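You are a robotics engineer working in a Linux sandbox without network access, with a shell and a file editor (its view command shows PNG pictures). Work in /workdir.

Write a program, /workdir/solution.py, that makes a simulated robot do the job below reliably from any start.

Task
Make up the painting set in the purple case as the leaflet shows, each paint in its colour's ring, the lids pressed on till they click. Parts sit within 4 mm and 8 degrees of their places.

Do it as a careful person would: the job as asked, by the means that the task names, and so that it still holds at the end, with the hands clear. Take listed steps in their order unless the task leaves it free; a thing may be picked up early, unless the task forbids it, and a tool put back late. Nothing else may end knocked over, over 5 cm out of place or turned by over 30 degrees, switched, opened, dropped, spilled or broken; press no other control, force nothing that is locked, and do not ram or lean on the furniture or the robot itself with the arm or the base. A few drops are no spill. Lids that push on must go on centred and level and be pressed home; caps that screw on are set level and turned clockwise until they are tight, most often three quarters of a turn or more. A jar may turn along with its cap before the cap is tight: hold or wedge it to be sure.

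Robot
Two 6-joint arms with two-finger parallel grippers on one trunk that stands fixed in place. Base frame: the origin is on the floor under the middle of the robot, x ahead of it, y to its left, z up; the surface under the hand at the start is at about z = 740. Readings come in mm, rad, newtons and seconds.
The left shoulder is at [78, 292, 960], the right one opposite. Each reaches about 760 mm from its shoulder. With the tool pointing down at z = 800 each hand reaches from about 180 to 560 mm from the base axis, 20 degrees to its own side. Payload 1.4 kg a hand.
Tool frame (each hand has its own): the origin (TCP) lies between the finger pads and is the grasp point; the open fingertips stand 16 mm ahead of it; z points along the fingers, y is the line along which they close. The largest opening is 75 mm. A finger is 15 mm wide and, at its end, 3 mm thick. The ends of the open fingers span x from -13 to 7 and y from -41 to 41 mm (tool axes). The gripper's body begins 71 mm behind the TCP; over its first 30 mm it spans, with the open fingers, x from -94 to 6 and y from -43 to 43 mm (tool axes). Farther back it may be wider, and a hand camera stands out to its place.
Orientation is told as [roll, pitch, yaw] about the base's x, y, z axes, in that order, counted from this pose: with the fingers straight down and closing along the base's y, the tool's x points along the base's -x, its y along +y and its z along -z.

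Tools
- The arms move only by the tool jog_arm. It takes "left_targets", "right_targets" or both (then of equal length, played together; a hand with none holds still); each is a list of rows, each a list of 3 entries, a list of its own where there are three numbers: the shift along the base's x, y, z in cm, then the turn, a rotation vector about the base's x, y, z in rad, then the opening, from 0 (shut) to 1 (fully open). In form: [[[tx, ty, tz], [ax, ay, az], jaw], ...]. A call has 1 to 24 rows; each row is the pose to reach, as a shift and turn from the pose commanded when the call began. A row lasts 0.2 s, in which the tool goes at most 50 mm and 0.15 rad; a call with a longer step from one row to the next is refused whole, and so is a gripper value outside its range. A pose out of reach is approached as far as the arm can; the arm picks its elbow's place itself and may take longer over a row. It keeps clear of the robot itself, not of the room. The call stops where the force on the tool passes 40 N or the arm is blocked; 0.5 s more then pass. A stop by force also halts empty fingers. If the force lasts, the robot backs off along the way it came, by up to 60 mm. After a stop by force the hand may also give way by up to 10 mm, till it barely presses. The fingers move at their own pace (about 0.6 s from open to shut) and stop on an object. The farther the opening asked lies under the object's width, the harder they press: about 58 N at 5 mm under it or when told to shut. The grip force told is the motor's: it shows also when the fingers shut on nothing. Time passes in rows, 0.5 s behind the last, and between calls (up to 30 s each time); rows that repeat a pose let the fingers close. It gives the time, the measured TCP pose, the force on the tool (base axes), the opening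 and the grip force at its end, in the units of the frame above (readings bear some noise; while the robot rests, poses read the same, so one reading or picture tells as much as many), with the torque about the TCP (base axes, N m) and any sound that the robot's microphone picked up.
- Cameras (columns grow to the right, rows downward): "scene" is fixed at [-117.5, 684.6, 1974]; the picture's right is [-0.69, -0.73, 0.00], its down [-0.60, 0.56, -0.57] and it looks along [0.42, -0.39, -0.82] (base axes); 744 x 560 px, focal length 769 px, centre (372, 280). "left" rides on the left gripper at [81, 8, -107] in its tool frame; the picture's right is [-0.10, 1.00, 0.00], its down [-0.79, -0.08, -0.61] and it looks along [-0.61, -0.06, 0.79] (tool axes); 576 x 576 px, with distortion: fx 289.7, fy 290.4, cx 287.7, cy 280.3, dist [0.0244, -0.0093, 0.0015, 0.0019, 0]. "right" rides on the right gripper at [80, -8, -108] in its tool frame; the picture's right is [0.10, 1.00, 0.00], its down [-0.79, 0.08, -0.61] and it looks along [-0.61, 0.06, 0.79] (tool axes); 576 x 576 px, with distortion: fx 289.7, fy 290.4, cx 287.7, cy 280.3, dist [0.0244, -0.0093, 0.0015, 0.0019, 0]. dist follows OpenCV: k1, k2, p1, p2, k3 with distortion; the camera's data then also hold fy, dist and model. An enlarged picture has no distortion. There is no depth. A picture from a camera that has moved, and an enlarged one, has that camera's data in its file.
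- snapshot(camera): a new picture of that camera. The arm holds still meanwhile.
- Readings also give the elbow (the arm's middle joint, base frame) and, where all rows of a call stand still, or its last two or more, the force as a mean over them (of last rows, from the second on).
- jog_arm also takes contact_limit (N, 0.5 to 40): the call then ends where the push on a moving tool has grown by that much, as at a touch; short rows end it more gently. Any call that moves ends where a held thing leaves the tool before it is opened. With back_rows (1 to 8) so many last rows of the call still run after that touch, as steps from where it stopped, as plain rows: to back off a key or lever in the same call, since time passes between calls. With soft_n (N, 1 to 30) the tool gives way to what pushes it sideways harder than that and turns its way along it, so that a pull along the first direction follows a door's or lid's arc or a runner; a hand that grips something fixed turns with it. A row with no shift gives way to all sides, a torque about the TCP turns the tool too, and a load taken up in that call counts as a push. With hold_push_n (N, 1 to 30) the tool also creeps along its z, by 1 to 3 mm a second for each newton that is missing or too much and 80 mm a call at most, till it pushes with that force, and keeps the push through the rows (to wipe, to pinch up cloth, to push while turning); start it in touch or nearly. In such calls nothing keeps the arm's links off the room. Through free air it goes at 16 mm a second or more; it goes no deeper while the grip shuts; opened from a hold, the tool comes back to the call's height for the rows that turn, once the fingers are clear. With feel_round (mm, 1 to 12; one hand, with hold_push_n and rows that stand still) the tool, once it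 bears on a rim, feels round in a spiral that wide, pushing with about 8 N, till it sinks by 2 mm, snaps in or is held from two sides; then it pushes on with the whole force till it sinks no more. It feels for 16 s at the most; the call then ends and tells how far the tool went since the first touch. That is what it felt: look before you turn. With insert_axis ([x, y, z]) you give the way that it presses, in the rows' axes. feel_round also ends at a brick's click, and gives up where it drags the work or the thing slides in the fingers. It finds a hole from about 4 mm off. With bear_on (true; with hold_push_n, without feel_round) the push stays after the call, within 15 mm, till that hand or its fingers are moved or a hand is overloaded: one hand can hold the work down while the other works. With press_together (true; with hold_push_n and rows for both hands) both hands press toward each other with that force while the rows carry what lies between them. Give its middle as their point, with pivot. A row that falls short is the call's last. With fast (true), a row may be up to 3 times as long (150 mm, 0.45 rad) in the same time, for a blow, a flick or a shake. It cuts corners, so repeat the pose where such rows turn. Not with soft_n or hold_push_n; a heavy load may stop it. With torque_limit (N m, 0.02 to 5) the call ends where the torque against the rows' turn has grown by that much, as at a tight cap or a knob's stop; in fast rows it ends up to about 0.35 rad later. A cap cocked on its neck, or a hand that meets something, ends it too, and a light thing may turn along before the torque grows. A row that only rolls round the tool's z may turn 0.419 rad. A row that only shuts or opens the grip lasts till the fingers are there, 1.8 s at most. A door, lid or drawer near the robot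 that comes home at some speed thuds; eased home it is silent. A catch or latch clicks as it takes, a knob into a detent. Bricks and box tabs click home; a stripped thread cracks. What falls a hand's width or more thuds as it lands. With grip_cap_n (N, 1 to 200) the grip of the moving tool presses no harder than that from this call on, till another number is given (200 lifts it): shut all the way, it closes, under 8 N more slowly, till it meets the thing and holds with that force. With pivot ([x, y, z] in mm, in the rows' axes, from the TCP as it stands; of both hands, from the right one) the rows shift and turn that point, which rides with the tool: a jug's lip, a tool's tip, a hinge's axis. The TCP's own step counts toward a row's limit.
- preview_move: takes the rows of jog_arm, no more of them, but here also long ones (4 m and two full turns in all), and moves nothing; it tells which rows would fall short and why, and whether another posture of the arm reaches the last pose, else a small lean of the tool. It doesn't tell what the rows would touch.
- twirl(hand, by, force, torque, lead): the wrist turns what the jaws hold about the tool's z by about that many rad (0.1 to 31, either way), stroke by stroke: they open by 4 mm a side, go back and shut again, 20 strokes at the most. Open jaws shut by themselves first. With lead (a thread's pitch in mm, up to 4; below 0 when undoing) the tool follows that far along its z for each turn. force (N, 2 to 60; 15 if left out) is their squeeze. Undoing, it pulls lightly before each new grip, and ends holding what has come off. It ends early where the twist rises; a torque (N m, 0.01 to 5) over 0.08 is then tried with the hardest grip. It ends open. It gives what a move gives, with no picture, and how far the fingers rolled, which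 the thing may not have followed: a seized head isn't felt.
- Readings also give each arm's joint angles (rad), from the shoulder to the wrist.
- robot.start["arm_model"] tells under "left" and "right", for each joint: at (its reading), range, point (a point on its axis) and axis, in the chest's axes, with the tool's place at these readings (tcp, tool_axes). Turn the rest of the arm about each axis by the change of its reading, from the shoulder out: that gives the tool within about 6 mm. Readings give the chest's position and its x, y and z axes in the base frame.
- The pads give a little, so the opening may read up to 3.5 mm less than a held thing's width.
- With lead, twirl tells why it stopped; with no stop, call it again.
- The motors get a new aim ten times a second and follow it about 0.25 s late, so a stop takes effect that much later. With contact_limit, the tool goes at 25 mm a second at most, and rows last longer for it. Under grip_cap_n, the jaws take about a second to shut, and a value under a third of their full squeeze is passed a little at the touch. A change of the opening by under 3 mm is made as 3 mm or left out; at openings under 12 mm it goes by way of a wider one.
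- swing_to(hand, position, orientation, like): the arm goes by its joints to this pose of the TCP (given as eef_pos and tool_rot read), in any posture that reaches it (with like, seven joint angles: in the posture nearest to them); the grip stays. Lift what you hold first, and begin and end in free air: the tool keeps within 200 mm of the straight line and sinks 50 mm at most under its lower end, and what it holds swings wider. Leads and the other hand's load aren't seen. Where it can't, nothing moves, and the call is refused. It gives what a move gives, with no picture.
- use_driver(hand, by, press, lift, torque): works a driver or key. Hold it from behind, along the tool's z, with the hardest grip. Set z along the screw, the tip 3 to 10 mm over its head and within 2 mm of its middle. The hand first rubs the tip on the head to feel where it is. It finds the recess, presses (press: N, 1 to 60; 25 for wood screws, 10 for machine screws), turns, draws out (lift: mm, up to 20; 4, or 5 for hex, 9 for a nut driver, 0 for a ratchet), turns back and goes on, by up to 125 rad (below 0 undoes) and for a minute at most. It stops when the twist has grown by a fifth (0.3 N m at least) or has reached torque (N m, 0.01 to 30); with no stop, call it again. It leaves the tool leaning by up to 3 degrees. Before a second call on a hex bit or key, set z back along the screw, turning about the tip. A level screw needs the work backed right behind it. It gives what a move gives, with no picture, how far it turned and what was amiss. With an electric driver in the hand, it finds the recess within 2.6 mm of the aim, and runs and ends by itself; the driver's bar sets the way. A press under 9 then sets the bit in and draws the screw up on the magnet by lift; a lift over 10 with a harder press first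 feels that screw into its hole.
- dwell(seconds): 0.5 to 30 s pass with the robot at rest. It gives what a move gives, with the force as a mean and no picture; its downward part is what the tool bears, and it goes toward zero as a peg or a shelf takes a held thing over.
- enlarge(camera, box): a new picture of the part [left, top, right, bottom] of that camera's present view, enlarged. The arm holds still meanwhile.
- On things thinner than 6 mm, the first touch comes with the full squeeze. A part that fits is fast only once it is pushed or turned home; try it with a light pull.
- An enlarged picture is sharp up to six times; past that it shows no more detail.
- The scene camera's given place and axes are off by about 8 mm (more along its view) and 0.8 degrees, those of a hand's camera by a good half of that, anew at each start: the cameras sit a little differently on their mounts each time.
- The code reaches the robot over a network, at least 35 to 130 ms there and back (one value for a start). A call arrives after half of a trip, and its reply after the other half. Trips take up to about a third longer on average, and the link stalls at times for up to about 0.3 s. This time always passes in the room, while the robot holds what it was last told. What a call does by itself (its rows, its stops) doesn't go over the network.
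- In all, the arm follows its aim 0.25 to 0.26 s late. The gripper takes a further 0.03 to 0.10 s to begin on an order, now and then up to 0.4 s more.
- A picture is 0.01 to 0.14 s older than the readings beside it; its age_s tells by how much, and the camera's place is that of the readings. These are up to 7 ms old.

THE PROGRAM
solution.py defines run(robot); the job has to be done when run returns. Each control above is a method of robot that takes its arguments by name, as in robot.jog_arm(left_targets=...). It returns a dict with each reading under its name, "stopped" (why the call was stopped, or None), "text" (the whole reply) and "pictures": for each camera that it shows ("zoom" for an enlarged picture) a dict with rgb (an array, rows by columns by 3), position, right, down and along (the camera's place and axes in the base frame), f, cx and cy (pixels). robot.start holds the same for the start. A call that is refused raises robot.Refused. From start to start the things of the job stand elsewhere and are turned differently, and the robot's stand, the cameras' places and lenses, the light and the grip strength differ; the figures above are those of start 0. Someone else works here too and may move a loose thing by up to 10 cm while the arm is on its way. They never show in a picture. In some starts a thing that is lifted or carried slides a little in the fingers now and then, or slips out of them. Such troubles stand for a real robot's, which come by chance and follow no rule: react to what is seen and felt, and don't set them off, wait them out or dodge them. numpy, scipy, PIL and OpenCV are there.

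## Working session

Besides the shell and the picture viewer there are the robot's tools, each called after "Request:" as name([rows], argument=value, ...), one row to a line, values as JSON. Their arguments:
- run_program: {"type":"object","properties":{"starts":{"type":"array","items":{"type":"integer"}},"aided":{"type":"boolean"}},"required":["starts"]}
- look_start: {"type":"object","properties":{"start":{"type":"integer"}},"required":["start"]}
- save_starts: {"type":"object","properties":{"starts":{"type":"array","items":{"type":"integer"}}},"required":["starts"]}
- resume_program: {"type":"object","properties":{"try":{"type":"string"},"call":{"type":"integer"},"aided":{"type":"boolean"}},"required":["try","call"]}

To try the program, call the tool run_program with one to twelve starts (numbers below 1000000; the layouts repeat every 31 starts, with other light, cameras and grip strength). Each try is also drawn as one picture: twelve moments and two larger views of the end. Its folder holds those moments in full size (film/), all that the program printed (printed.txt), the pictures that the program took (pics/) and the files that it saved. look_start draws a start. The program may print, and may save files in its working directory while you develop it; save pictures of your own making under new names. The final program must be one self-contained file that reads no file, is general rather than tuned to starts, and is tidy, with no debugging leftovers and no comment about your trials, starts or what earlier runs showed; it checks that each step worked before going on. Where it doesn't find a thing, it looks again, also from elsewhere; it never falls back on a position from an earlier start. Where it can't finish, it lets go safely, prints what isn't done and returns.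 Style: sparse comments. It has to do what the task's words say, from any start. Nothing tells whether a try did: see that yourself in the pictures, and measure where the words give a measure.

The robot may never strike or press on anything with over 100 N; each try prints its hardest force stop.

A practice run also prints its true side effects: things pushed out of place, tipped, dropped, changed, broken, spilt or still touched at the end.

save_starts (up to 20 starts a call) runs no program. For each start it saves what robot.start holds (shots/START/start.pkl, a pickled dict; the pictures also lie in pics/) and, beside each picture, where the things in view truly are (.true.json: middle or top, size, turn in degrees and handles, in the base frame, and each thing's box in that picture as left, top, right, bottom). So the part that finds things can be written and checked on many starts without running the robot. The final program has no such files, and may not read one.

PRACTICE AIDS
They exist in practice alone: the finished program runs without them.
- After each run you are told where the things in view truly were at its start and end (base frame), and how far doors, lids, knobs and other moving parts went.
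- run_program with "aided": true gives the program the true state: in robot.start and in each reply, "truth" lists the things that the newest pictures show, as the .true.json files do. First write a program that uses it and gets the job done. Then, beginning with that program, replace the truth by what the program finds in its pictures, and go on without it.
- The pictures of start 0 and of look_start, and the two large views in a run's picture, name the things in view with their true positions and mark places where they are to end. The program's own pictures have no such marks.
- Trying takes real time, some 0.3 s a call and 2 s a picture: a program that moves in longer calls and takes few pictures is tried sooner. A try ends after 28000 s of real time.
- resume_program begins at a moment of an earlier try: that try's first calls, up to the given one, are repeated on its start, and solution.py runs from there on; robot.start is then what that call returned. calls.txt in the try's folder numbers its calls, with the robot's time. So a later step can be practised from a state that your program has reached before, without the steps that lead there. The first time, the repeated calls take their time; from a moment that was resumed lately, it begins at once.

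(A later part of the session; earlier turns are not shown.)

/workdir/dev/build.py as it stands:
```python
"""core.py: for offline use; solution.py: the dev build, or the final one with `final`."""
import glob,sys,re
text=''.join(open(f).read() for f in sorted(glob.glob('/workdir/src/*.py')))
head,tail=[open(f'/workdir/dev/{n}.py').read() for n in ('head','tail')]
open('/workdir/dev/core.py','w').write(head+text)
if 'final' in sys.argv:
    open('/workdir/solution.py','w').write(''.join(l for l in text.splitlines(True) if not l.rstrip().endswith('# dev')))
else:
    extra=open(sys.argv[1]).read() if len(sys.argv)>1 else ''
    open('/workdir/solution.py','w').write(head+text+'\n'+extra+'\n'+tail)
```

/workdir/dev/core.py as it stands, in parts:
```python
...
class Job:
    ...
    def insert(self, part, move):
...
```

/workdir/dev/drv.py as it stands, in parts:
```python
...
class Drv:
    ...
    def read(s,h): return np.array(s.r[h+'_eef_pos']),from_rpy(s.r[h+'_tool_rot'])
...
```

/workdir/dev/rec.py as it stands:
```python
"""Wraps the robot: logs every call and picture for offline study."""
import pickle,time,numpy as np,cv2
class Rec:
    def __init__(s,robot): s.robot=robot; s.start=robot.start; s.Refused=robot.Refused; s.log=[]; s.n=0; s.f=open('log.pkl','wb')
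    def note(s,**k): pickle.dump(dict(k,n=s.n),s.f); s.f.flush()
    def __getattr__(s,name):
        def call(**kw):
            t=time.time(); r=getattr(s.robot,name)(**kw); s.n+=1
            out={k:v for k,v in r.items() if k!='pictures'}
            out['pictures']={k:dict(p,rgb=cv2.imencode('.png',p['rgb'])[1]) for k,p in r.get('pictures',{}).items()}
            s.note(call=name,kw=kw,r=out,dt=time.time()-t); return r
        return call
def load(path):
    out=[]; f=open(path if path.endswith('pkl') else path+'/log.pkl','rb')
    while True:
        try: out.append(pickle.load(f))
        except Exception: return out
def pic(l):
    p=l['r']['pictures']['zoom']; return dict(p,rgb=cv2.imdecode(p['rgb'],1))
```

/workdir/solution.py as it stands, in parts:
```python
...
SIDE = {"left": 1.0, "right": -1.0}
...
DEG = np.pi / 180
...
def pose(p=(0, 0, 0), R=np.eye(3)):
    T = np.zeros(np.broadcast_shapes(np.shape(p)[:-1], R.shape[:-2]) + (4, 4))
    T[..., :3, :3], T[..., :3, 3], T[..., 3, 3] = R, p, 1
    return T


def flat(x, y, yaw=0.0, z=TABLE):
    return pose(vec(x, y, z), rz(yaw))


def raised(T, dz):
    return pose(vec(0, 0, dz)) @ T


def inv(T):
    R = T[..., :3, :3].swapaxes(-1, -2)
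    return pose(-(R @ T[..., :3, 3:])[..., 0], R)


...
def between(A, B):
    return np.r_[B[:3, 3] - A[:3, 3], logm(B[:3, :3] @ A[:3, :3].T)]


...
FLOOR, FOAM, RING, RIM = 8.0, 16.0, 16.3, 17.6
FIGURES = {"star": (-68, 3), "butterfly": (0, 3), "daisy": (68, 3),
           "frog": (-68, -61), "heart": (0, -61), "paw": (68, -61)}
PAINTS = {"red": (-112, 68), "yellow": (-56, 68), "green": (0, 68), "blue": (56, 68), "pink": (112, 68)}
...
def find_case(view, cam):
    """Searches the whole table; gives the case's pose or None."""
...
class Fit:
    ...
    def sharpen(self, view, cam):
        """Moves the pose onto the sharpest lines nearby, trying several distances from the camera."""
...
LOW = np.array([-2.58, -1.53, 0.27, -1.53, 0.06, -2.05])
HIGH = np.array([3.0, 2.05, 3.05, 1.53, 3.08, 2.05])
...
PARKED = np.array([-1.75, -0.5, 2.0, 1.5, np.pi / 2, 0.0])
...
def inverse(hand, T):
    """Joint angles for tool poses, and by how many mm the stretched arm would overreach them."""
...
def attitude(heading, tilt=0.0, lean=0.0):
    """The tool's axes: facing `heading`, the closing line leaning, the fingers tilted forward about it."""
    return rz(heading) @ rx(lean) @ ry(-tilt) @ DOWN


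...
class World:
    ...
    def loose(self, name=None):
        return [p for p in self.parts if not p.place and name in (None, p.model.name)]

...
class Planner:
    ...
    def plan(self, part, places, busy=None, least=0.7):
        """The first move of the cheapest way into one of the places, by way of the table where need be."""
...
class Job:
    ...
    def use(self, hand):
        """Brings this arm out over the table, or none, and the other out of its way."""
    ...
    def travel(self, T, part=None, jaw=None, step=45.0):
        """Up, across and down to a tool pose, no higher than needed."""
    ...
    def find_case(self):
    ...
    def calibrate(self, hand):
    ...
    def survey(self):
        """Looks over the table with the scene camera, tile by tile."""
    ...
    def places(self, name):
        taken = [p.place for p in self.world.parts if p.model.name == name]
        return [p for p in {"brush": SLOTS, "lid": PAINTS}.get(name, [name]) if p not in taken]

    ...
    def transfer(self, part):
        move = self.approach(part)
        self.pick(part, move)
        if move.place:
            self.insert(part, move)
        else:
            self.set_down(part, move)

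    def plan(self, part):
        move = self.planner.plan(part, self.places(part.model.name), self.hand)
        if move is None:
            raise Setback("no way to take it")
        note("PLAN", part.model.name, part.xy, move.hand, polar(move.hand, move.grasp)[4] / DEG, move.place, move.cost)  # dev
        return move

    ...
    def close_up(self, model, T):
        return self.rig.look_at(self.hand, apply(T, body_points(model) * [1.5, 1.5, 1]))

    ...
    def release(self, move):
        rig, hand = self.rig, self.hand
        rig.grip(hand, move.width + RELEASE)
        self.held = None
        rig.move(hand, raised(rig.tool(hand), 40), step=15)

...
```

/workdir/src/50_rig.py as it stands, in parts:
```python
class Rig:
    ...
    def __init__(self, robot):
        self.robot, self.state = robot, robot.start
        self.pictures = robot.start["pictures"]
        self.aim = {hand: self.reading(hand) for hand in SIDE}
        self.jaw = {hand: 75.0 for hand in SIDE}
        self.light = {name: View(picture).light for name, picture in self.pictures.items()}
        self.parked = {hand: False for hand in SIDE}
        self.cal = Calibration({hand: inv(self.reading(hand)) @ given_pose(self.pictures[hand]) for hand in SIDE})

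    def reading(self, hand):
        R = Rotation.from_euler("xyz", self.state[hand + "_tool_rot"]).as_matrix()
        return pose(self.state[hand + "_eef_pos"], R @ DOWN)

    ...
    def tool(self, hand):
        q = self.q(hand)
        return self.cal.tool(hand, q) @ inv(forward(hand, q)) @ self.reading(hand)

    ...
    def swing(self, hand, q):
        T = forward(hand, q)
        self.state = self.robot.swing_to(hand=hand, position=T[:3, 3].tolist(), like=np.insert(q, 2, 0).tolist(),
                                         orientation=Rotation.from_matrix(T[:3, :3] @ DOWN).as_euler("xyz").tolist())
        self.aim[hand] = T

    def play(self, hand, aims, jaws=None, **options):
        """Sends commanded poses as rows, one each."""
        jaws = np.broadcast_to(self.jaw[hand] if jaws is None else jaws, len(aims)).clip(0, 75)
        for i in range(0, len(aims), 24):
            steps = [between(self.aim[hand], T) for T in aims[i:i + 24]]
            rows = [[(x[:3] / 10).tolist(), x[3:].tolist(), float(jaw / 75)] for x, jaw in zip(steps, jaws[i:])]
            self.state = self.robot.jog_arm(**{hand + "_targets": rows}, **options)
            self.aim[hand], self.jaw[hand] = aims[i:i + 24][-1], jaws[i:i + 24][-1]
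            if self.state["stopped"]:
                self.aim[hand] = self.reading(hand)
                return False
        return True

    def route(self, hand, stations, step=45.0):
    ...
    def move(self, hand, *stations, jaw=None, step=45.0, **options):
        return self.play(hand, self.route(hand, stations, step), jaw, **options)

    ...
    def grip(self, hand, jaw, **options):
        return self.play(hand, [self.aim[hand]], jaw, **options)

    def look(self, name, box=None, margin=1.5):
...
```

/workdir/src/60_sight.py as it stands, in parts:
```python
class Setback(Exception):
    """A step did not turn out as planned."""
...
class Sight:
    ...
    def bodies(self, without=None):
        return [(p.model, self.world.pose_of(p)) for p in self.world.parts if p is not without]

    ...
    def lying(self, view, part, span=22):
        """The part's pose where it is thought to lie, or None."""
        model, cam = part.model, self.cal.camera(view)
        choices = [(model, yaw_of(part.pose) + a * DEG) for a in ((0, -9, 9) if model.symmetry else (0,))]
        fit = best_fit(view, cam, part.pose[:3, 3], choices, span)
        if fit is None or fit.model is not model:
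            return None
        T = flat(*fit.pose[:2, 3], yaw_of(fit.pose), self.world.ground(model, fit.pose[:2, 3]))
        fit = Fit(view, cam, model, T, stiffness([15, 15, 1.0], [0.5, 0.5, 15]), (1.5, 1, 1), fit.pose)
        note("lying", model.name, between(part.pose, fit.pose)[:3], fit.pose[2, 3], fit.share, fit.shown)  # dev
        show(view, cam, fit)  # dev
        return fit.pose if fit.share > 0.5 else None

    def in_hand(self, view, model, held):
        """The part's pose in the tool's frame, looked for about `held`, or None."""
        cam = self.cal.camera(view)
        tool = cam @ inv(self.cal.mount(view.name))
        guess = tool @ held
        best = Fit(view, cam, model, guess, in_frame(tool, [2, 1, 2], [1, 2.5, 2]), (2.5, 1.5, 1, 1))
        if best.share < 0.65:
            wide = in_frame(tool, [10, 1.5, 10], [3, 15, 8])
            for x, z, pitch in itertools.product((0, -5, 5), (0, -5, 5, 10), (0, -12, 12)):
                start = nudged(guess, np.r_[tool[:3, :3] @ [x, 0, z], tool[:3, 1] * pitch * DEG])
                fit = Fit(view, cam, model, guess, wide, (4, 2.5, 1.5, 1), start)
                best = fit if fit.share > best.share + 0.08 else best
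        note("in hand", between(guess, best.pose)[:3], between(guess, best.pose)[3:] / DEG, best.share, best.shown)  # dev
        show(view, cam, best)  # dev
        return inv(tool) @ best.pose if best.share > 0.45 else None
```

View /workdir/start0/pics/000_scene.png

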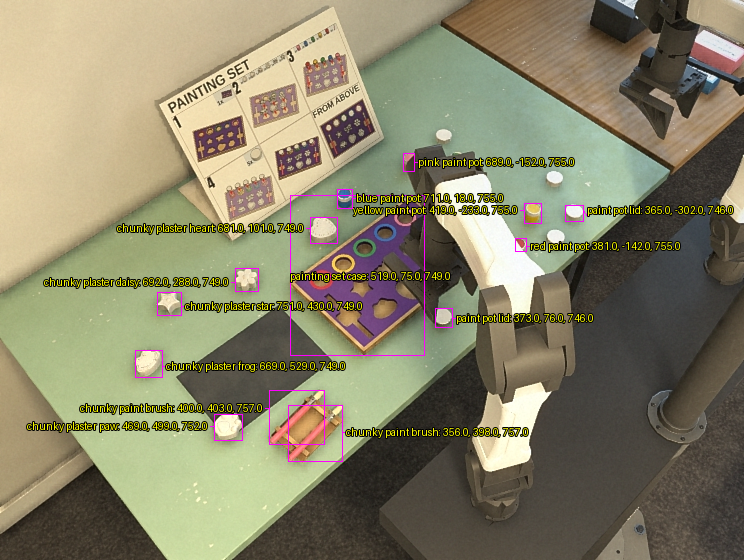

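```bash
cd /workdir && python3 - <<'E'
import sys; sys.path.insert(0,'dev')
from rec import *
L=[l for l in load('runs/012_start21') if 'call' in l]
seen=set()
for l in L:
    t=l['r']['text']
    if ('body' in t or 'reach' in t or l['r'].get('stopped')) and l['call']!='enlarge':
        print(l['n'],l['call'],l['r'].get('stopped'),repr(t[:420]))
print([ (l['call'],l['r']['text']) for l in L[3:5]])
print([ (l['call'],l['r']['text']) for l in L if l['call']=='jog_arm'][3])
E
```

```text
45 jog_arm None 'clock: 83.0\nleft_eef_pos: [37.3, 423.8, 1024.1]\nleft_tool_rot: [0.005, -0.143, 1.756]\nleft_force: [0.8, -0.2, 0.0]\nleft_ft_torque: [0.04, 0.04, 0.05]\nleft_opening: 75.0\nleft_gripper_force: 0.0\nleft_joint angles: [-1.747, -0.496, 0.0, 2.0, 1.494, 1.576, 0.007]\nleft_elbow: [78.9, 195.9, 1191.9]\nright_eef_pos: [188.7, -44.5, 816.2]\nright_tool_rot: [0.046, 0.038, 0.36]\nright_force: [-0.9, -1.4, 0.3]\nright_ft_torque: [-0.'
48 jog_arm None 'clock: 89.9\nleft_eef_pos: [37.3, 423.8, 1024.2]\nleft_tool_rot: [0.005, -0.143, 1.756]\nleft_force: [-0.7, 0.0, -1.2]\nleft_ft_torque: [0.06, 0.03, 0.04]\nleft_opening: 75.0\nleft_gripper_force: 0.1\nleft_joint angles: [-1.747, -0.496, 0.0, 2.0, 1.494, 1.576, 0.007]\nleft_elbow: [78.9, 195.9, 1191.9]\nright_eef_pos: [183.4, -113.8, 823.9]\nright_tool_rot: [0.019, 0.056, -0.29]\nright_force: [1.1, 1.3, -0.6]\nright_ft_torque: [0'
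383 jog_arm None 'clock: 468.8\nleft_eef_pos: [38.0, 422.5, 1024.6]\nleft_tool_rot: [0.002, -0.141, 1.75]\nleft_force: [0.4, 0.1, -1.1]\nleft_ft_torque: [0.03, 0.01, 0.0]\nleft_opening: 74.7\nleft_gripper_force: 0.0\nleft_joint angles: [-1.749, -0.499, 0.0, 2.0, 1.497, 1.573, 0.003]\nleft_elbow: [78.9, 195.0, 1191.9]\nright_eef_pos: [214.4, -150.6, 813.0]\nright_tool_rot: [-0.007, -0.374, -0.951]\nright_force: [0.9, 1.2, -1.2]\nright_ft_torque: ['
[('enlarge', '2.64 times; it has an f, cx and cy of its own'), ('swing_to', 'clock: 7.6\nleft_eef_pos: [322.2, 300.5, 932.1]\nleft_tool_rot: [0.005, -0.185, 0.002]\nleft_force: [-0.7, 0.4, 0.9]\nleft_ft_torque: [0.06, -0.01, 0.04]\nleft_opening: 75.0\nleft_gripper_force: 0.0\nleft_joint angles: [0.0, -0.024, 0.0, 2.025, 0.956, 1.576, 0.003]\nleft_elbow: [74.0, 300.0, 1224.0]\nright_eef_pos: [37.8, -423.3, 1025.3]\nright_tool_rot: [-0.002, -0.145, -1.749]\nright_force: [-0.3, -1.4, 0.2]\nright_ft_torque: [-0.02, -0.05, -0.03]\nright_opening: 75.0\nright_gripper_force: 0.1\nright_joint angles: [-1.747, -0.497, 0.0, 1.997, 1.497, 1.574, 0.003]\nright_elbow: [78.9, -196.1, 1192.1]\nchest position: [0.2, -0.1, 960.0]\nchest axes: [[1.0, -0.0001, 0.0], [0.0001, 1.0, 0.0], [0.0, 0.0, 1.0]]')]
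('jog_arm', "clock: 17.6\nleft_eef_pos: [399.2, 133.0, 885.7]\nleft_tool_rot: [-0.057, -0.803, -1.284]\nleft_force: [-4.2, -0.3, -0.3]\nleft_ft_torque: [0.03, -0.05, 0.07]\nleft_opening: 75.0\nleft_gripper_force: 0.1\nleft_joint angles: [0.239, 0.227, 0.0, 2.066, 0.429, 0.864, -0.913]\nleft_elbow: [136.9, 281.1, 1216.9]\nright_eef_pos: [37.8, -423.1, 1025.2]\nright_tool_rot: [-0.002, -0.143, -1.751]\nright_force: [0.0, -0.4, 0.6]\nright_ft_torque: [-0.05, 0.0, -0.02]\nright_opening: 75.0\nright_gripper_force: 0.0\nright_joint angles: [-1.747, -0.497, 0.0, 1.997, 1.497, 1.574, 0.003]\nright_elbow: [78.9, -196.1, 1192.1]\nleft joints allow a turn about the tool's z of: [1.047, -3.142]\nchest position: [0.2, -0.1, 960.0]\nchest axes: [[1.0, 0.0, 0.0], [0.0, 1.0, 0.0], [0.0, 0.0, 1.0]]")
```

```bash
cd /workdir && cat >> dev/rec.py <<'E'
def tail(r):
    return ' | '.join(l for l in r['text'].split('\n') if not l.startswith(('clock','left_','right_','chest','left joints','right joints')))
E
python3 - <<'E'
import sys; sys.path.insert(0,'/workdir/dev')
from rec import *
import glob
for d in sorted(glob.glob('/workdir/runs/01[12]*')):
  for l in load(d):
    if 'call' in l and l['call']!='enlarge' and tail(l['r']): print(d[-11:],l['n'],l['call'],l['r'].get('stopped'),tail(l['r'])[:300])
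E
```

```text
011_start26 60 jog_arm stopped in row 7 (right hand): the force on the tool passed its limit at 40 N (the readings are from after the stop); the commanded pose is now the measured one stops so far: 1, the hardest at 40 N | stopped in row 7 (right hand): the force on the tool passed its limit at 40 N (the readings are from after the stop); the commanded pose is now the measured one
011_start26 61 jog_arm None stops so far: 1, the hardest at 40 N
011_start26 64 jog_arm None stops so far: 1, the hardest at 40 N
011_start26 65 jog_arm None stops so far: 1, the hardest at 40 N
011_start26 66 jog_arm None stops so far: 1, the hardest at 40 N
011_start26 67 jog_arm None stops so far: 1, the hardest at 40 N
011_start26 70 jog_arm None stops so far: 1, the hardest at 40 N
011_start26 71 jog_arm None stops so far: 1, the hardest at 40 N
011_start26 72 jog_arm None stops so far: 1, the hardest at 40 N
011_start26 73 jog_arm None stops so far: 1, the hardest at 40 N
011_start26 76 jog_arm None stops so far: 1, the hardest at 40 N
011_start26 77 jog_arm None stops so far: 1, the hardest at 40 N
011_start26 78 jog_arm None stops so far: 1, the hardest at 40 N
011_start26 79 jog_arm None stops so far: 1, the hardest at 40 N
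011_start26 82 jog_arm None stops so far: 1, the hardest at 40 N
012_start21 45 jog_arm None right hand out of reach, approached as far as the arm can: row 4 (row 4: the arm would meet the robot's body; short by 6.0 mm and 0.087 rad)
012_start21 48 jog_arm None right hand out of reach, approached as far as the arm can: row 6 (row 6: the arm would meet the robot's body; short by 17.0 mm and 0.157 rad)
012_start21 383 jog_arm None right hand out of reach, approached as far as the arm can: row 5 (row 5: the arm would meet the robot's body; short by 19.0 mm and 0.07 rad)
/012_start6 106 jog_arm stopped in row 23 (left hand): the force on the tool passed its limit at 40 N (the readings are from after the stop); the commanded pose is now the measured one stops so far: 1, the hardest at 40 N | stopped in row 23 (left hand): the force on the tool passed its limit at 40 N (the readings are from after the stop); the commanded pose is now the measured one
/012_start6 107 jog_arm None stops so far: 1, the hardest at 40 N
/012_start6 108 jog_arm None stops so far: 1, the hardest at 40 N
/012_start6 110 jog_arm None stops so far: 1, the hardest at 40 N
/012_start6 111 jog_arm None stops so far: 1, the hardest at 40 N
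/012_start6 113 jog_arm None stops so far: 1, the hardest at 40 N
/012_start6 114 jog_arm None stops so far: 1, the hardest at 40 N
/012_start6 116 jog_arm None stops so far: 1, the hardest at 40 N
/012_start6 117 jog_arm None stops so far: 1, the hardest at 40 N
/012_start6 118 jog_arm None stops so far: 1, the hardest at 40 N
/012_start6 119 jog_arm None stops so far: 1, the hardest at 40 N
/012_start6 120 jog_arm None stops so far: 1, the hardest at 40 N
/012_start6 122 jog_arm None stops so far: 1, the hardest at 40 N
/012_start6 123 jog_arm None stops so far: 1, the hardest at 40 N
/012_start6 126 jog_arm None stops so far: 1, the hardest at 40 N
/012_start6 127 jog_arm None stops so far: 1, the hardest at 40 N
/012_start6 128 jog_arm None stops so far: 1, the hardest at 40 N
/012_start6 129 jog_arm None stops so far: 1, the hardest at 40 N
/012_start6 131 jog_arm None stops so far: 1, the hardest at 40 N
/012_start6 132 jog_arm None stops so far: 1, the hardest at 40 N
/012_start6 133 jog_arm None stops so far: 1, the hardest at 40 N
/012_start6 134 jog_arm None stops so far: 1, the hardest at 40 N
/012_start6 135 jog_arm None stops so far: 1, the hardest at 40 N
/012_start6 137 jog_arm None stops so far: 1, the hardest at 40 N
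/012_start6 139 jog_arm None stops so far: 1, the hardest at 40 N
/012_start6 140 jog_arm None stops so far: 1, the hardest at 40 N
/012_start6 142 jog_arm None stops so far: 1, the hardest at 40 N
/012_start6 143 jog_arm None stops so far: 1, the hardest at 40 N
/012_start6 144 jog_arm None stops so far: 1, the hardest at 40 N
/012_start6 145 jog_arm None stops so far: 1, the hardest at 40 N
/012_start6 146 jog_arm None stops so far: 1, the hardest at 40 N
/012_start6 148 jog_arm None stops so far: 1, the hardest at 40 N
/012_start6 149 jog_arm None stops so far: 1, the hardest at 40 N
/012_start6 152 jog_arm None stops so far: 1, the hardest at 40 N
/012_start6 153 jog_arm None stops so far: 1, the hardest at 40 N
/012_start6 154 jog_arm None stops so far: 1, the hardest at 40 N
/012_start6 155 jog_arm None stops so far: 1, the hardest at 40 N
/012_start6 157 jog_arm None stops so far: 1, the hardest at 40 N
/012_start6 158 jog_arm None stops so far: 1, the hardest at 40 N
/012_start6 159 jog_arm None stops so far: 1, the hardest at 40 N
/012_start6 160 jog_arm None stops so far: 1, the hardest at 40 N
/012_start6 161 jog_arm None stops so far: 1, the hardest at 40 N
/012_start6 163 jog_arm None stops so far: 1, the hardest at 40 N
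/012_start6 165 jog_arm None stops so far: 1, the hardest at 40 N
/012_start6 166 jog_arm None stops so far: 1, the hardest at 40 N
/012_start6 168 jog_arm None stops so far: 1, the hardest at 40 N
/012_start6 169 jog_arm None stops so far: 1, the hardest at 40 N
/012_start6 170 jog_arm None stops so far: 1, the hardest at 40 N
/012_start6 171 jog_arm None stops so far: 1, the hardest at 40 N
/012_start6 172 jog_arm None stops so far: 1, the hardest at 40 N
/012_start6 174 jog_arm None stops so far: 1, the hardest at 40 N
/012_start6 175 jog_arm None stops so far: 1, the hardest at 40 N
/012_start6 178 jog_arm None stops so far: 1, the hardest at 40 N
/012_start6 179 jog_arm None stops so far: 1, the hardest at 40 N
/012_start6 180 jog_arm None stops so far: 1, the hardest at 40 N
/012_start6 181 jog_arm None stops so far: 1, the hardest at 40 N
/012_start6 183 jog_arm None stops so far: 1, the hardest at 40 N
/012_start6 184 jog_arm None stops so far: 1, the hardest at 40 N
/012_start6 185 jog_arm None stops so far: 1, the hardest at 40 N
/012_start6 186 jog_arm None stops so far: 1, the hardest at 40 N
/012_start6 187 jog_arm None stops so far: 1, the hardest at 40 N
/012_start6 188 jog_arm None stops so far: 1, the hardest at 40 N
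/012_start6 190 jog_arm None stops so far: 1, the hardest at 40 N
/012_start6 192 jog_arm None stops so far: 1, the hardest at 40 N
/012_start6 193 jog_arm None stops so far: 1, the hardest at 40 N
/012_start6 195 jog_arm None stops so far: 1, the hardest at 40 N
/012_start6 196 jog_arm None stops so far: 1, the hardest at 40 N
/012_start6 197 jog_arm None stops so far: 1, the hardest at 40 N
/012_start6 198 jog_arm None stops so far: 1, the hardest at 40 N
/012_start6 200 jog_arm None stops so far: 1, the hardest at 40 N
/012_start6 201 jog_arm None stops so far: 1, the hardest at 40 N
/012_start6 204 jog_arm None stops so far: 1, the hardest at 40 N
/012_start6 205 jog_arm None stops so far: 1, the hardest at 40 N
/012_start6 206 jog_arm None stops so far: 1, the hardest at 40 N
/012_start6 207 jog_arm None stops so far: 1, the hardest at 40 N
/012_start6 209 jog_arm None stops so far: 1, the hardest at 40 N
/012_start6 210 jog_arm None stops so far: 1, the hardest at 40 N
/012_start6 211 jog_arm None stops so far: 1, the hardest at 40 N
/012_start6 212 jog_arm None stops so far: 1, the hardest at 40 N
/012_start6 213 jog_arm None stops so far: 1, the hardest at 40 N
/012_start6 214 jog_arm None stops so far: 1, the hardest at 40 N
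/012_start6 216 jog_arm None stops so far: 1, the hardest at 40 N
/012_start6 218 jog_arm None stops so far: 1, the hardest at 40 N
/012_start6 219 jog_arm None stops so far: 1, the hardest at 40 N
/012_start6 221 jog_arm None stops so far: 1, the hardest at 40 N
/012_start6 222 jog_arm None stops so far: 1, the hardest at 40 N
/012_start6 224 jog_arm None stops so far: 1, the hardest at 40 N
/012_start6 225 jog_arm None stops so far: 1, the hardest at 40 N
/012_start6 227 jog_arm None stops so far: 1, the hardest at 40 N
/012_start6 228 jog_arm None stops so far: 1, the hardest at 40 N
/012_start6 229 jog_arm None stops so far: 1, the hardest at 40 N
/012_start6 230 jog_arm None stops so far: 1, the hardest at 40 N
/012_start6 231 jog_arm None stops so far: 1, the hardest at 40 N
/012_start6 233 jog_arm None stops so far: 1, the hardest at 40 N
/012_start6 234 jog_arm None stops so far: 1, the hardest at 40 N
/012_start6 237 jog_arm None stops so far: 1, the hardest at 40 N
/012_start6 238 jog_arm None stops so far: 1, the hardest at 40 N
/012_start6 239 jog_arm None stops so far: 1, the hardest at 40 N
/012_start6 240 jog_arm None stops so far: 1, the hardest at 40 N
/012_start6 242 jog_arm None stops so far: 1, the hardest at 40 N
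/012_start6 243 jog_arm None stops so far: 1, the hardest at 40 N
/012_start6 244 jog_arm None stops so far: 1, the hardest at 40 N
/012_start6 245 jog_arm None stops so far: 1, the hardest at 40 N
/012_start6 246 jog_arm None stops so far: 1, the hardest at 40 N
/012_start6 247 jog_arm None stops so far: 1, the hardest at 40 N
/012_start6 249 jog_arm None stops so far: 1, the hardest at 40 N
/012_start6 251 jog_arm None stops so far: 1, the hardest at 40 N
/012_start6 252 jog_arm None stops so far: 1, the hardest at 40 N
/012_start6 254 jog_arm None stops so far: 1, the hardest at 40 N
/012_start6 255 jog_arm None stops so far: 1, the hardest at 40 N
/012_start6 257 jog_arm None stops so far: 1, the hardest at 40 N
/012_start6 258 jog_arm None stops so far: 1, the hardest at 40 N
/012_start6 261 jog_arm None stops so far: 1, the hardest at 40 N
/012_start6 262 jog_arm None stops so far: 1, the hardest at 40 N
/012_start6 263 jog_arm None stops so far: 1, the hardest at 40 N
/012_start6 264 jog_arm None stops so far: 1, the hardest at 40 N
/012_start6 266 jog_arm None stops so far: 1, the hardest at 40 N
/012_start6 267 jog_arm None stops so far: 1, the hardest at 40 N
/012_start6 268 jog_arm None stops so far: 1, the hardest at 40 N
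/012_start6 269 jog_arm None stops so far: 1, the hardest at 40 N
/012_start6 270 jog_arm None stops so far: 1, the hardest at 40 N
/012_start6 271 jog_arm None stops so far: 1, the hardest at 40 N
/012_start6 273 jog_arm None stops so far: 1, the hardest at 40 N
/012_start6 275 jog_arm None stops so far: 1, the hardest at 40 N
/012_start6 276 jog_arm None stops so far: 1, the hardest at 40 N
/012_start6 278 jog_arm None stops so far: 1, the hardest at 40 N
/012_start6 279 jog_arm None stops so far: 1, the hardest at 40 N
/012_start6 280 jog_arm None stops so far: 1, the hardest at 40 N
/012_start6 281 jog_arm None stops so far: 1, the hardest at 40 N
/012_start6 282 jog_arm None stops so far: 1, the hardest at 40 N
/012_start6 284 jog_arm None stops so far: 1, the hardest at 40 N
/012_start6 285 jog_arm None stops so far: 1, the hardest at 40 N
/012_start6 288 jog_arm None stops so far: 1, the hardest at 40 N
/012_start6 289 jog_arm None stops so far: 1, the hardest at 40 N
/012_start6 290 jog_arm None stops so far: 1, the hardest at 40 N
/012_start6 291 jog_arm None stops so far: 1, the hardest at 40 N
/012_start6 293 jog_arm None stops so far: 1, the hardest at 40 N
/012_start6 294 jog_arm None stops so far: 1, the hardest at 40 N
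/012_start6 295 jog_arm None stops so far: 1, the hardest at 40 N
/012_start6 296 jog_arm None stops so far: 1, the hardest at 40 N
/012_start6 297 jog_arm None stops so far: 1, the hardest at 40 N
/012_start6 298 jog_arm None stops so far: 1, the hardest at 40 N
/012_start6 299 jog_arm None stops so far: 1, the hardest at 40 N
/012_start6 300 jog_arm None stops so far: 1, the hardest at 40 N
/012_start6 301 jog_arm None stops so far: 1, the hardest at 40 N
/012_start6 303 jog_arm None stops so far: 1, the hardest at 40 N
/012_start6 305 jog_arm None stops so far: 1, the hardest at 40 N
/012_start6 306 jog_arm None stops so far: 1, the hardest at 40 N
/012_start6 308 jog_arm None stops so far: 1, the hardest at 40 N
/012_start6 309 jog_arm None stops so far: 1, the hardest at 40 N
/012_start6 310 jog_arm None stops so far: 1, the hardest at 40 N
/012_start6 311 jog_arm None stops so far: 1, the hardest at 40 N
/012_start6 313 jog_arm None stops so far: 1, the hardest at 40 N
/012_start6 314 jog_arm None stops so far: 1, the hardest at 40 N
/012_start6 317 jog_arm None stops so far: 1, the hardest at 40 N
/012_start6 318 jog_arm None stops so far: 1, the hardest at 40 N
/012_start6 319 jog_arm None stops so far: 1, the hardest at 40 N
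/012_start6 320 jog_arm None stops so far: 1, the hardest at 40 N
/012_start6 322 jog_arm None stops so far: 1, the hardest at 40 N
/012_start6 323 jog_arm None stops so far: 1, the hardest at 40 N
/012_start6 324 jog_arm None stops so far: 1, the hardest at 40 N
/012_start6 325 jog_arm None stops so far: 1, the hardest at 40 N
/012_start6 326 jog_arm None stops so far: 1, the hardest at 40 N
/012_start6 327 jog_arm None stops so far: 1, the hardest at 40 N
/012_start6 328 jog_arm None stops so far: 1, the hardest at 40 N
/012_start6 329 jog_arm None stops so far: 1, the hardest at 40 N
/012_start6 330 jog_arm None stops so far: 1, the hardest at 40 N
/012_start6 332 jog_arm None stops so far: 1, the hardest at 40 N
/012_start6 333 swing_to None stops so far: 1, the hardest at 40 N
/012_start6 334 swing_to None stops so far: 1, the hardest at 40 N
/012_start6 335 jog_arm None stops so far: 1, the hardest at 40 N
/012_start6 337 jog_arm None stops so far: 1, the hardest at 40 N
/012_start6 338 jog_arm None stops so far: 1, the hardest at 40 N
/012_start6 340 jog_arm None stops so far: 1, the hardest at 40 N
/012_start6 341 jog_arm None stops so far: 1, the hardest at 40 N
/012_start6 343 jog_arm None stops so far: 1, the hardest at 40 N
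/012_start6 344 jog_arm None stops so far: 1, the hardest at 40 N
/012_start6 347 jog_arm None stops so far: 1, the hardest at 40 N
/012_start6 348 jog_arm None stops so far: 1, the hardest at 40 N
/012_start6 349 jog_arm None stops so far: 1, the hardest at 40 N
/012_start6 350 jog_arm None stops so far: 1, the hardest at 40 N
/012_start6 352 jog_arm None stops so far: 1, the hardest at 40 N
/012_start6 353 jog_arm None stops so far: 1, the hardest at 40 N
/012_start6 354 jog_arm None stops so far: 1, the hardest at 40 N
/012_start6 355 jog_arm None stops so far: 1, the hardest at 40 N
/012_start6 356 jog_arm None stops so far: 1, the hardest at 40 N
/012_start6 357 jog_arm None stops so far: 1, the hardest at 40 N
/012_start6 358 jog_arm None stops so far: 1, the hardest at 40 N
/012_start6 359 jog_arm None stops so far: 1, the hardest at 40 N
/012_start6 360 jog_arm None stops so far: 1, the hardest at 40 N
/012_start6 362 jog_arm None stops so far: 1, the hardest at 40 N
/012_start6 364 jog_arm None stops so far: 1, the hardest at 40 N
/012_start6 365 jog_arm None stops so far: 1, the hardest at 40 N
/012_start6 367 jog_arm None stops so far: 1, the hardest at 40 N
/012_start6 368 jog_arm None stops so far: 1, the hardest at 40 N
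/012_start6 370 jog_arm None stops so far: 1, the hardest at 40 N
/012_start6 371 jog_arm None stops so far: 1, the hardest at 40 N
/012_start6 374 jog_arm None stops so far: 1, the hardest at 40 N
/012_start6 375 jog_arm None stops so far: 1, the hardest at 40 N
/012_start6 376 jog_arm None stops so far: 1, the hardest at 40 N
/012_start6 377 jog_arm None stops so far: 1, the hardest at 40 N
/012_start6 379 jog_arm None stops so far: 1, the hardest at 40 N
/012_start6 380 jog_arm None stops so far: 1, the hardest at 40 N
/012_start6 381 jog_arm None stops so far: 1, the hardest at 40 N
/012_start6 382 jog_arm None stops so far: 1, the hardest at 40 N
/012_start6 383 jog_arm None stops so far: 1, the hardest at 40 N
/012_start6 384 jog_arm None stops so far: 1, the hardest at 40 N
/012_start6 385 jog_arm None stops so far: 1, the hardest at 40 N
/012_start6 386 jog_arm None stops so far: 1, the hardest at 40 N
/012_start6 387 jog_arm None stops so far: 1, the hardest at 40 N
/012_start6 389 jog_arm None stops so far: 1, the hardest at 40 N
/012_start6 390 swing_to None stops so far: 1, the hardest at 40 N
```

```bash
cd /workdir && sed -i "s/('clock','left_'/('stops so','clock','left_'/" dev/rec.py && python3 - <<'E'
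import re
p='/workdir/src/60_sight.py'; s=open(p).read()
s=s.replace("(1.5, 1, 1), fit.pose)\n        note(\"lying\"","(1.5, 1, 1), fit.pose)\n        fit.sharpen(view, cam)\n        note(\"lying\"")
s=s.replace("""        note("in hand",""","""        best.sharpen(view, cam)
        note("in hand",""")
s=s.replace("""        if fit is None or fit.model is not model:
            return None
        T = flat(*fit""","""        if fit is None:
            return None
        T = flat(*fit""")
open(p,'w').write(s)
p='/workdir/src/50_rig.py'; s=open(p).read()
s=s.replace("""            if self.state["stopped"]:
                self.aim[hand] = self.reading(hand)
                return False
        return True
""","""            if self.state["stopped"] or "out of reach" in self.state["text"]:
                self.aim[hand], self.unsure[hand] = self.reading(hand), True
                return False
        return True

    def press(self, hand, force, rows=1, **options):
        \"\"\"Pushes straight down with this force.\"\"\"
        self.play(hand, [self.aim[hand]] * rows, hold_push_n=force, insert_axis=[0, 0, -1], **options)
        self.aim[hand], self.unsure[hand] = self.reading(hand), True

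    def resync(self, hand):
        \"\"\"Makes the commanded pose known again; only in free air.\"\"\"
        if self.unsure[hand]:
            self.swing(hand, inverse(hand, self.aim[hand])[0])
""")
s=s.replace("""        self.aim[hand] = T

""","""        self.aim[hand], self.unsure[hand] = T, False

""")
s=s.replace("""        self.parked = {hand: False for hand in SIDE}
""","""        self.parked, self.unsure = dict.fromkeys(SIDE, False), dict.fromkeys(SIDE, False)
""")
open(p,'w').write(s)
E
cat > dev/e2.py <<'E'
from rec import tail as _tail
import random as _random
def _short(t): return t.replace('the commanded pose is now the measured one','CMD=MEAS')[:260]
def _insert(self, part, move):
    rig, hand, model = self.rig, self.hand, part.model
    lid = model.name == "lid"
    entry = 9.5 if lid else FOAM - FLOOR
    if lid: rig.grip(hand, 0, grip_cap_n=200)
    self.travel(raised(self.cal.case() @ move.goal, entry + 25) @ inv(self.held), part, step=30)
    offs=[(2.5,0)] if _random.random()<.7 else [(3.5,0)]
    offs.append((0,0))
    for k,(e,_) in enumerate(offs):
        held = self.sight.in_hand(self.close_up(model, rig.tool(hand) @ self.held), model, self.held)
        if held is None: raise Setback("it is not in the fingers")
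        self.held = held
        case = self.sight.case(rig.look(hand), self.sight.bodies(part) + [(model, rig.tool(hand) @ held)])
        if case is None: raise Setback("the case is not where it was")
        T = case @ move.goal @ inv(held)
        a=_random.random()*6.28; d=np.array([e*np.cos(a),e*np.sin(a),0])
        A=pose(d)@T
        rig.move(hand, raised(A, entry + 2), step=6)
        st=lambda:(between(T, rig.tool(hand))[:3], between(T, rig.tool(hand))[3:]/DEG, rig.state[hand + "_force"])
        print('  ',model.name,'inject',d[:2],'over',*st())
        force=8 if (lid and k==0) else 12 if not lid else 25
        t=rig.state['clock']
        rig.press(hand, force, 2, feel_round=4)
        print('     felt',force,f"{rig.state['clock']-t:.0f}s",*st(),_short(_tail(rig.state)))
        self.close_up(model, rig.tool(hand) @ held)
        if 'click' in rig.state['text']: break
        if k==0:
            rig.move(hand, raised(T, entry + 25), step=8); rig.resync(hand)
        elif lid:
            rig.press(hand, 30, 8)
            print('     pressed',*st(),_short(_tail(rig.state)))
    self.release(move); rig.resync(hand)
    part.place = move.place
    self.close_up(model, case @ move.goal)
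Job.insert=_insert
def _keepout(self):
    rig=self.rig; hand='right'; self.use(hand); rng=np.random.default_rng(0); out=[]
    for k in range(60):
        Ts=[]
        while len(Ts)<6:
            T=pose((rng.uniform(150,300),rng.uniform(-260,200),rng.uniform(750,830)),attitude(rng.uniform(-100,130)*DEG,rng.choice([0,0,10,20,35])*DEG))
            q,sp=inverse(hand,T)
            if sp>0 and (q>LOW).all() and (q<HIGH).all(): Ts.append(T)
        xs=[between(rig.aim[hand],T) for T in Ts]
        try: r=rig.robot.preview_move(right_targets=[[(x[:3]/10).tolist(),x[3:].tolist(),1.0] for x in xs])
        except rig.robot.Refused as e: continue
        rig.robot.note(tag='keep',Ts=Ts,text=r['text'])
def _run(self):
    for hand in SIDE: self.rig.swing(hand, PARKED)
    self.rig.parked = {hand: True for hand in SIDE}
    self.find_case()
    for hand in SIDE: self.calibrate(hand)
    self.survey()
    cost=lambda p:getattr(self.planner.plan(p,self.places(p.model.name)),'cost',99)
    def do(names,n):
        for p in sorted([p for m in names for p in self.world.loose(m)],key=cost)[:n]:
            try: self.transfer(p)
            except Setback as e: print(p.model.name,e); self.rig.grip(self.hand,75)
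    do(FIGURES,2); do(PAINTS,3)
    pl=self.places; self.places=lambda name:[q for q in pl(name) if name!='lid' or any(p.place==q for p in self.world.parts)]
    do(['lid'],len(self.places('lid')))
    if self.rig.state['clock']%1<2 and abs(self.cal.x[41])<1e9 and _random.random()<.6: _keepout(self)
Job.run=_run
_note=note
def note(*a):
    if a[0] in('in hand','PLAN','no case'): _note(*a)
E
python3 dev/build.py dev/e2.py && python3 -c "import ast;ast.parse(open('solution.py').read())"
```

```text
(no output)
```

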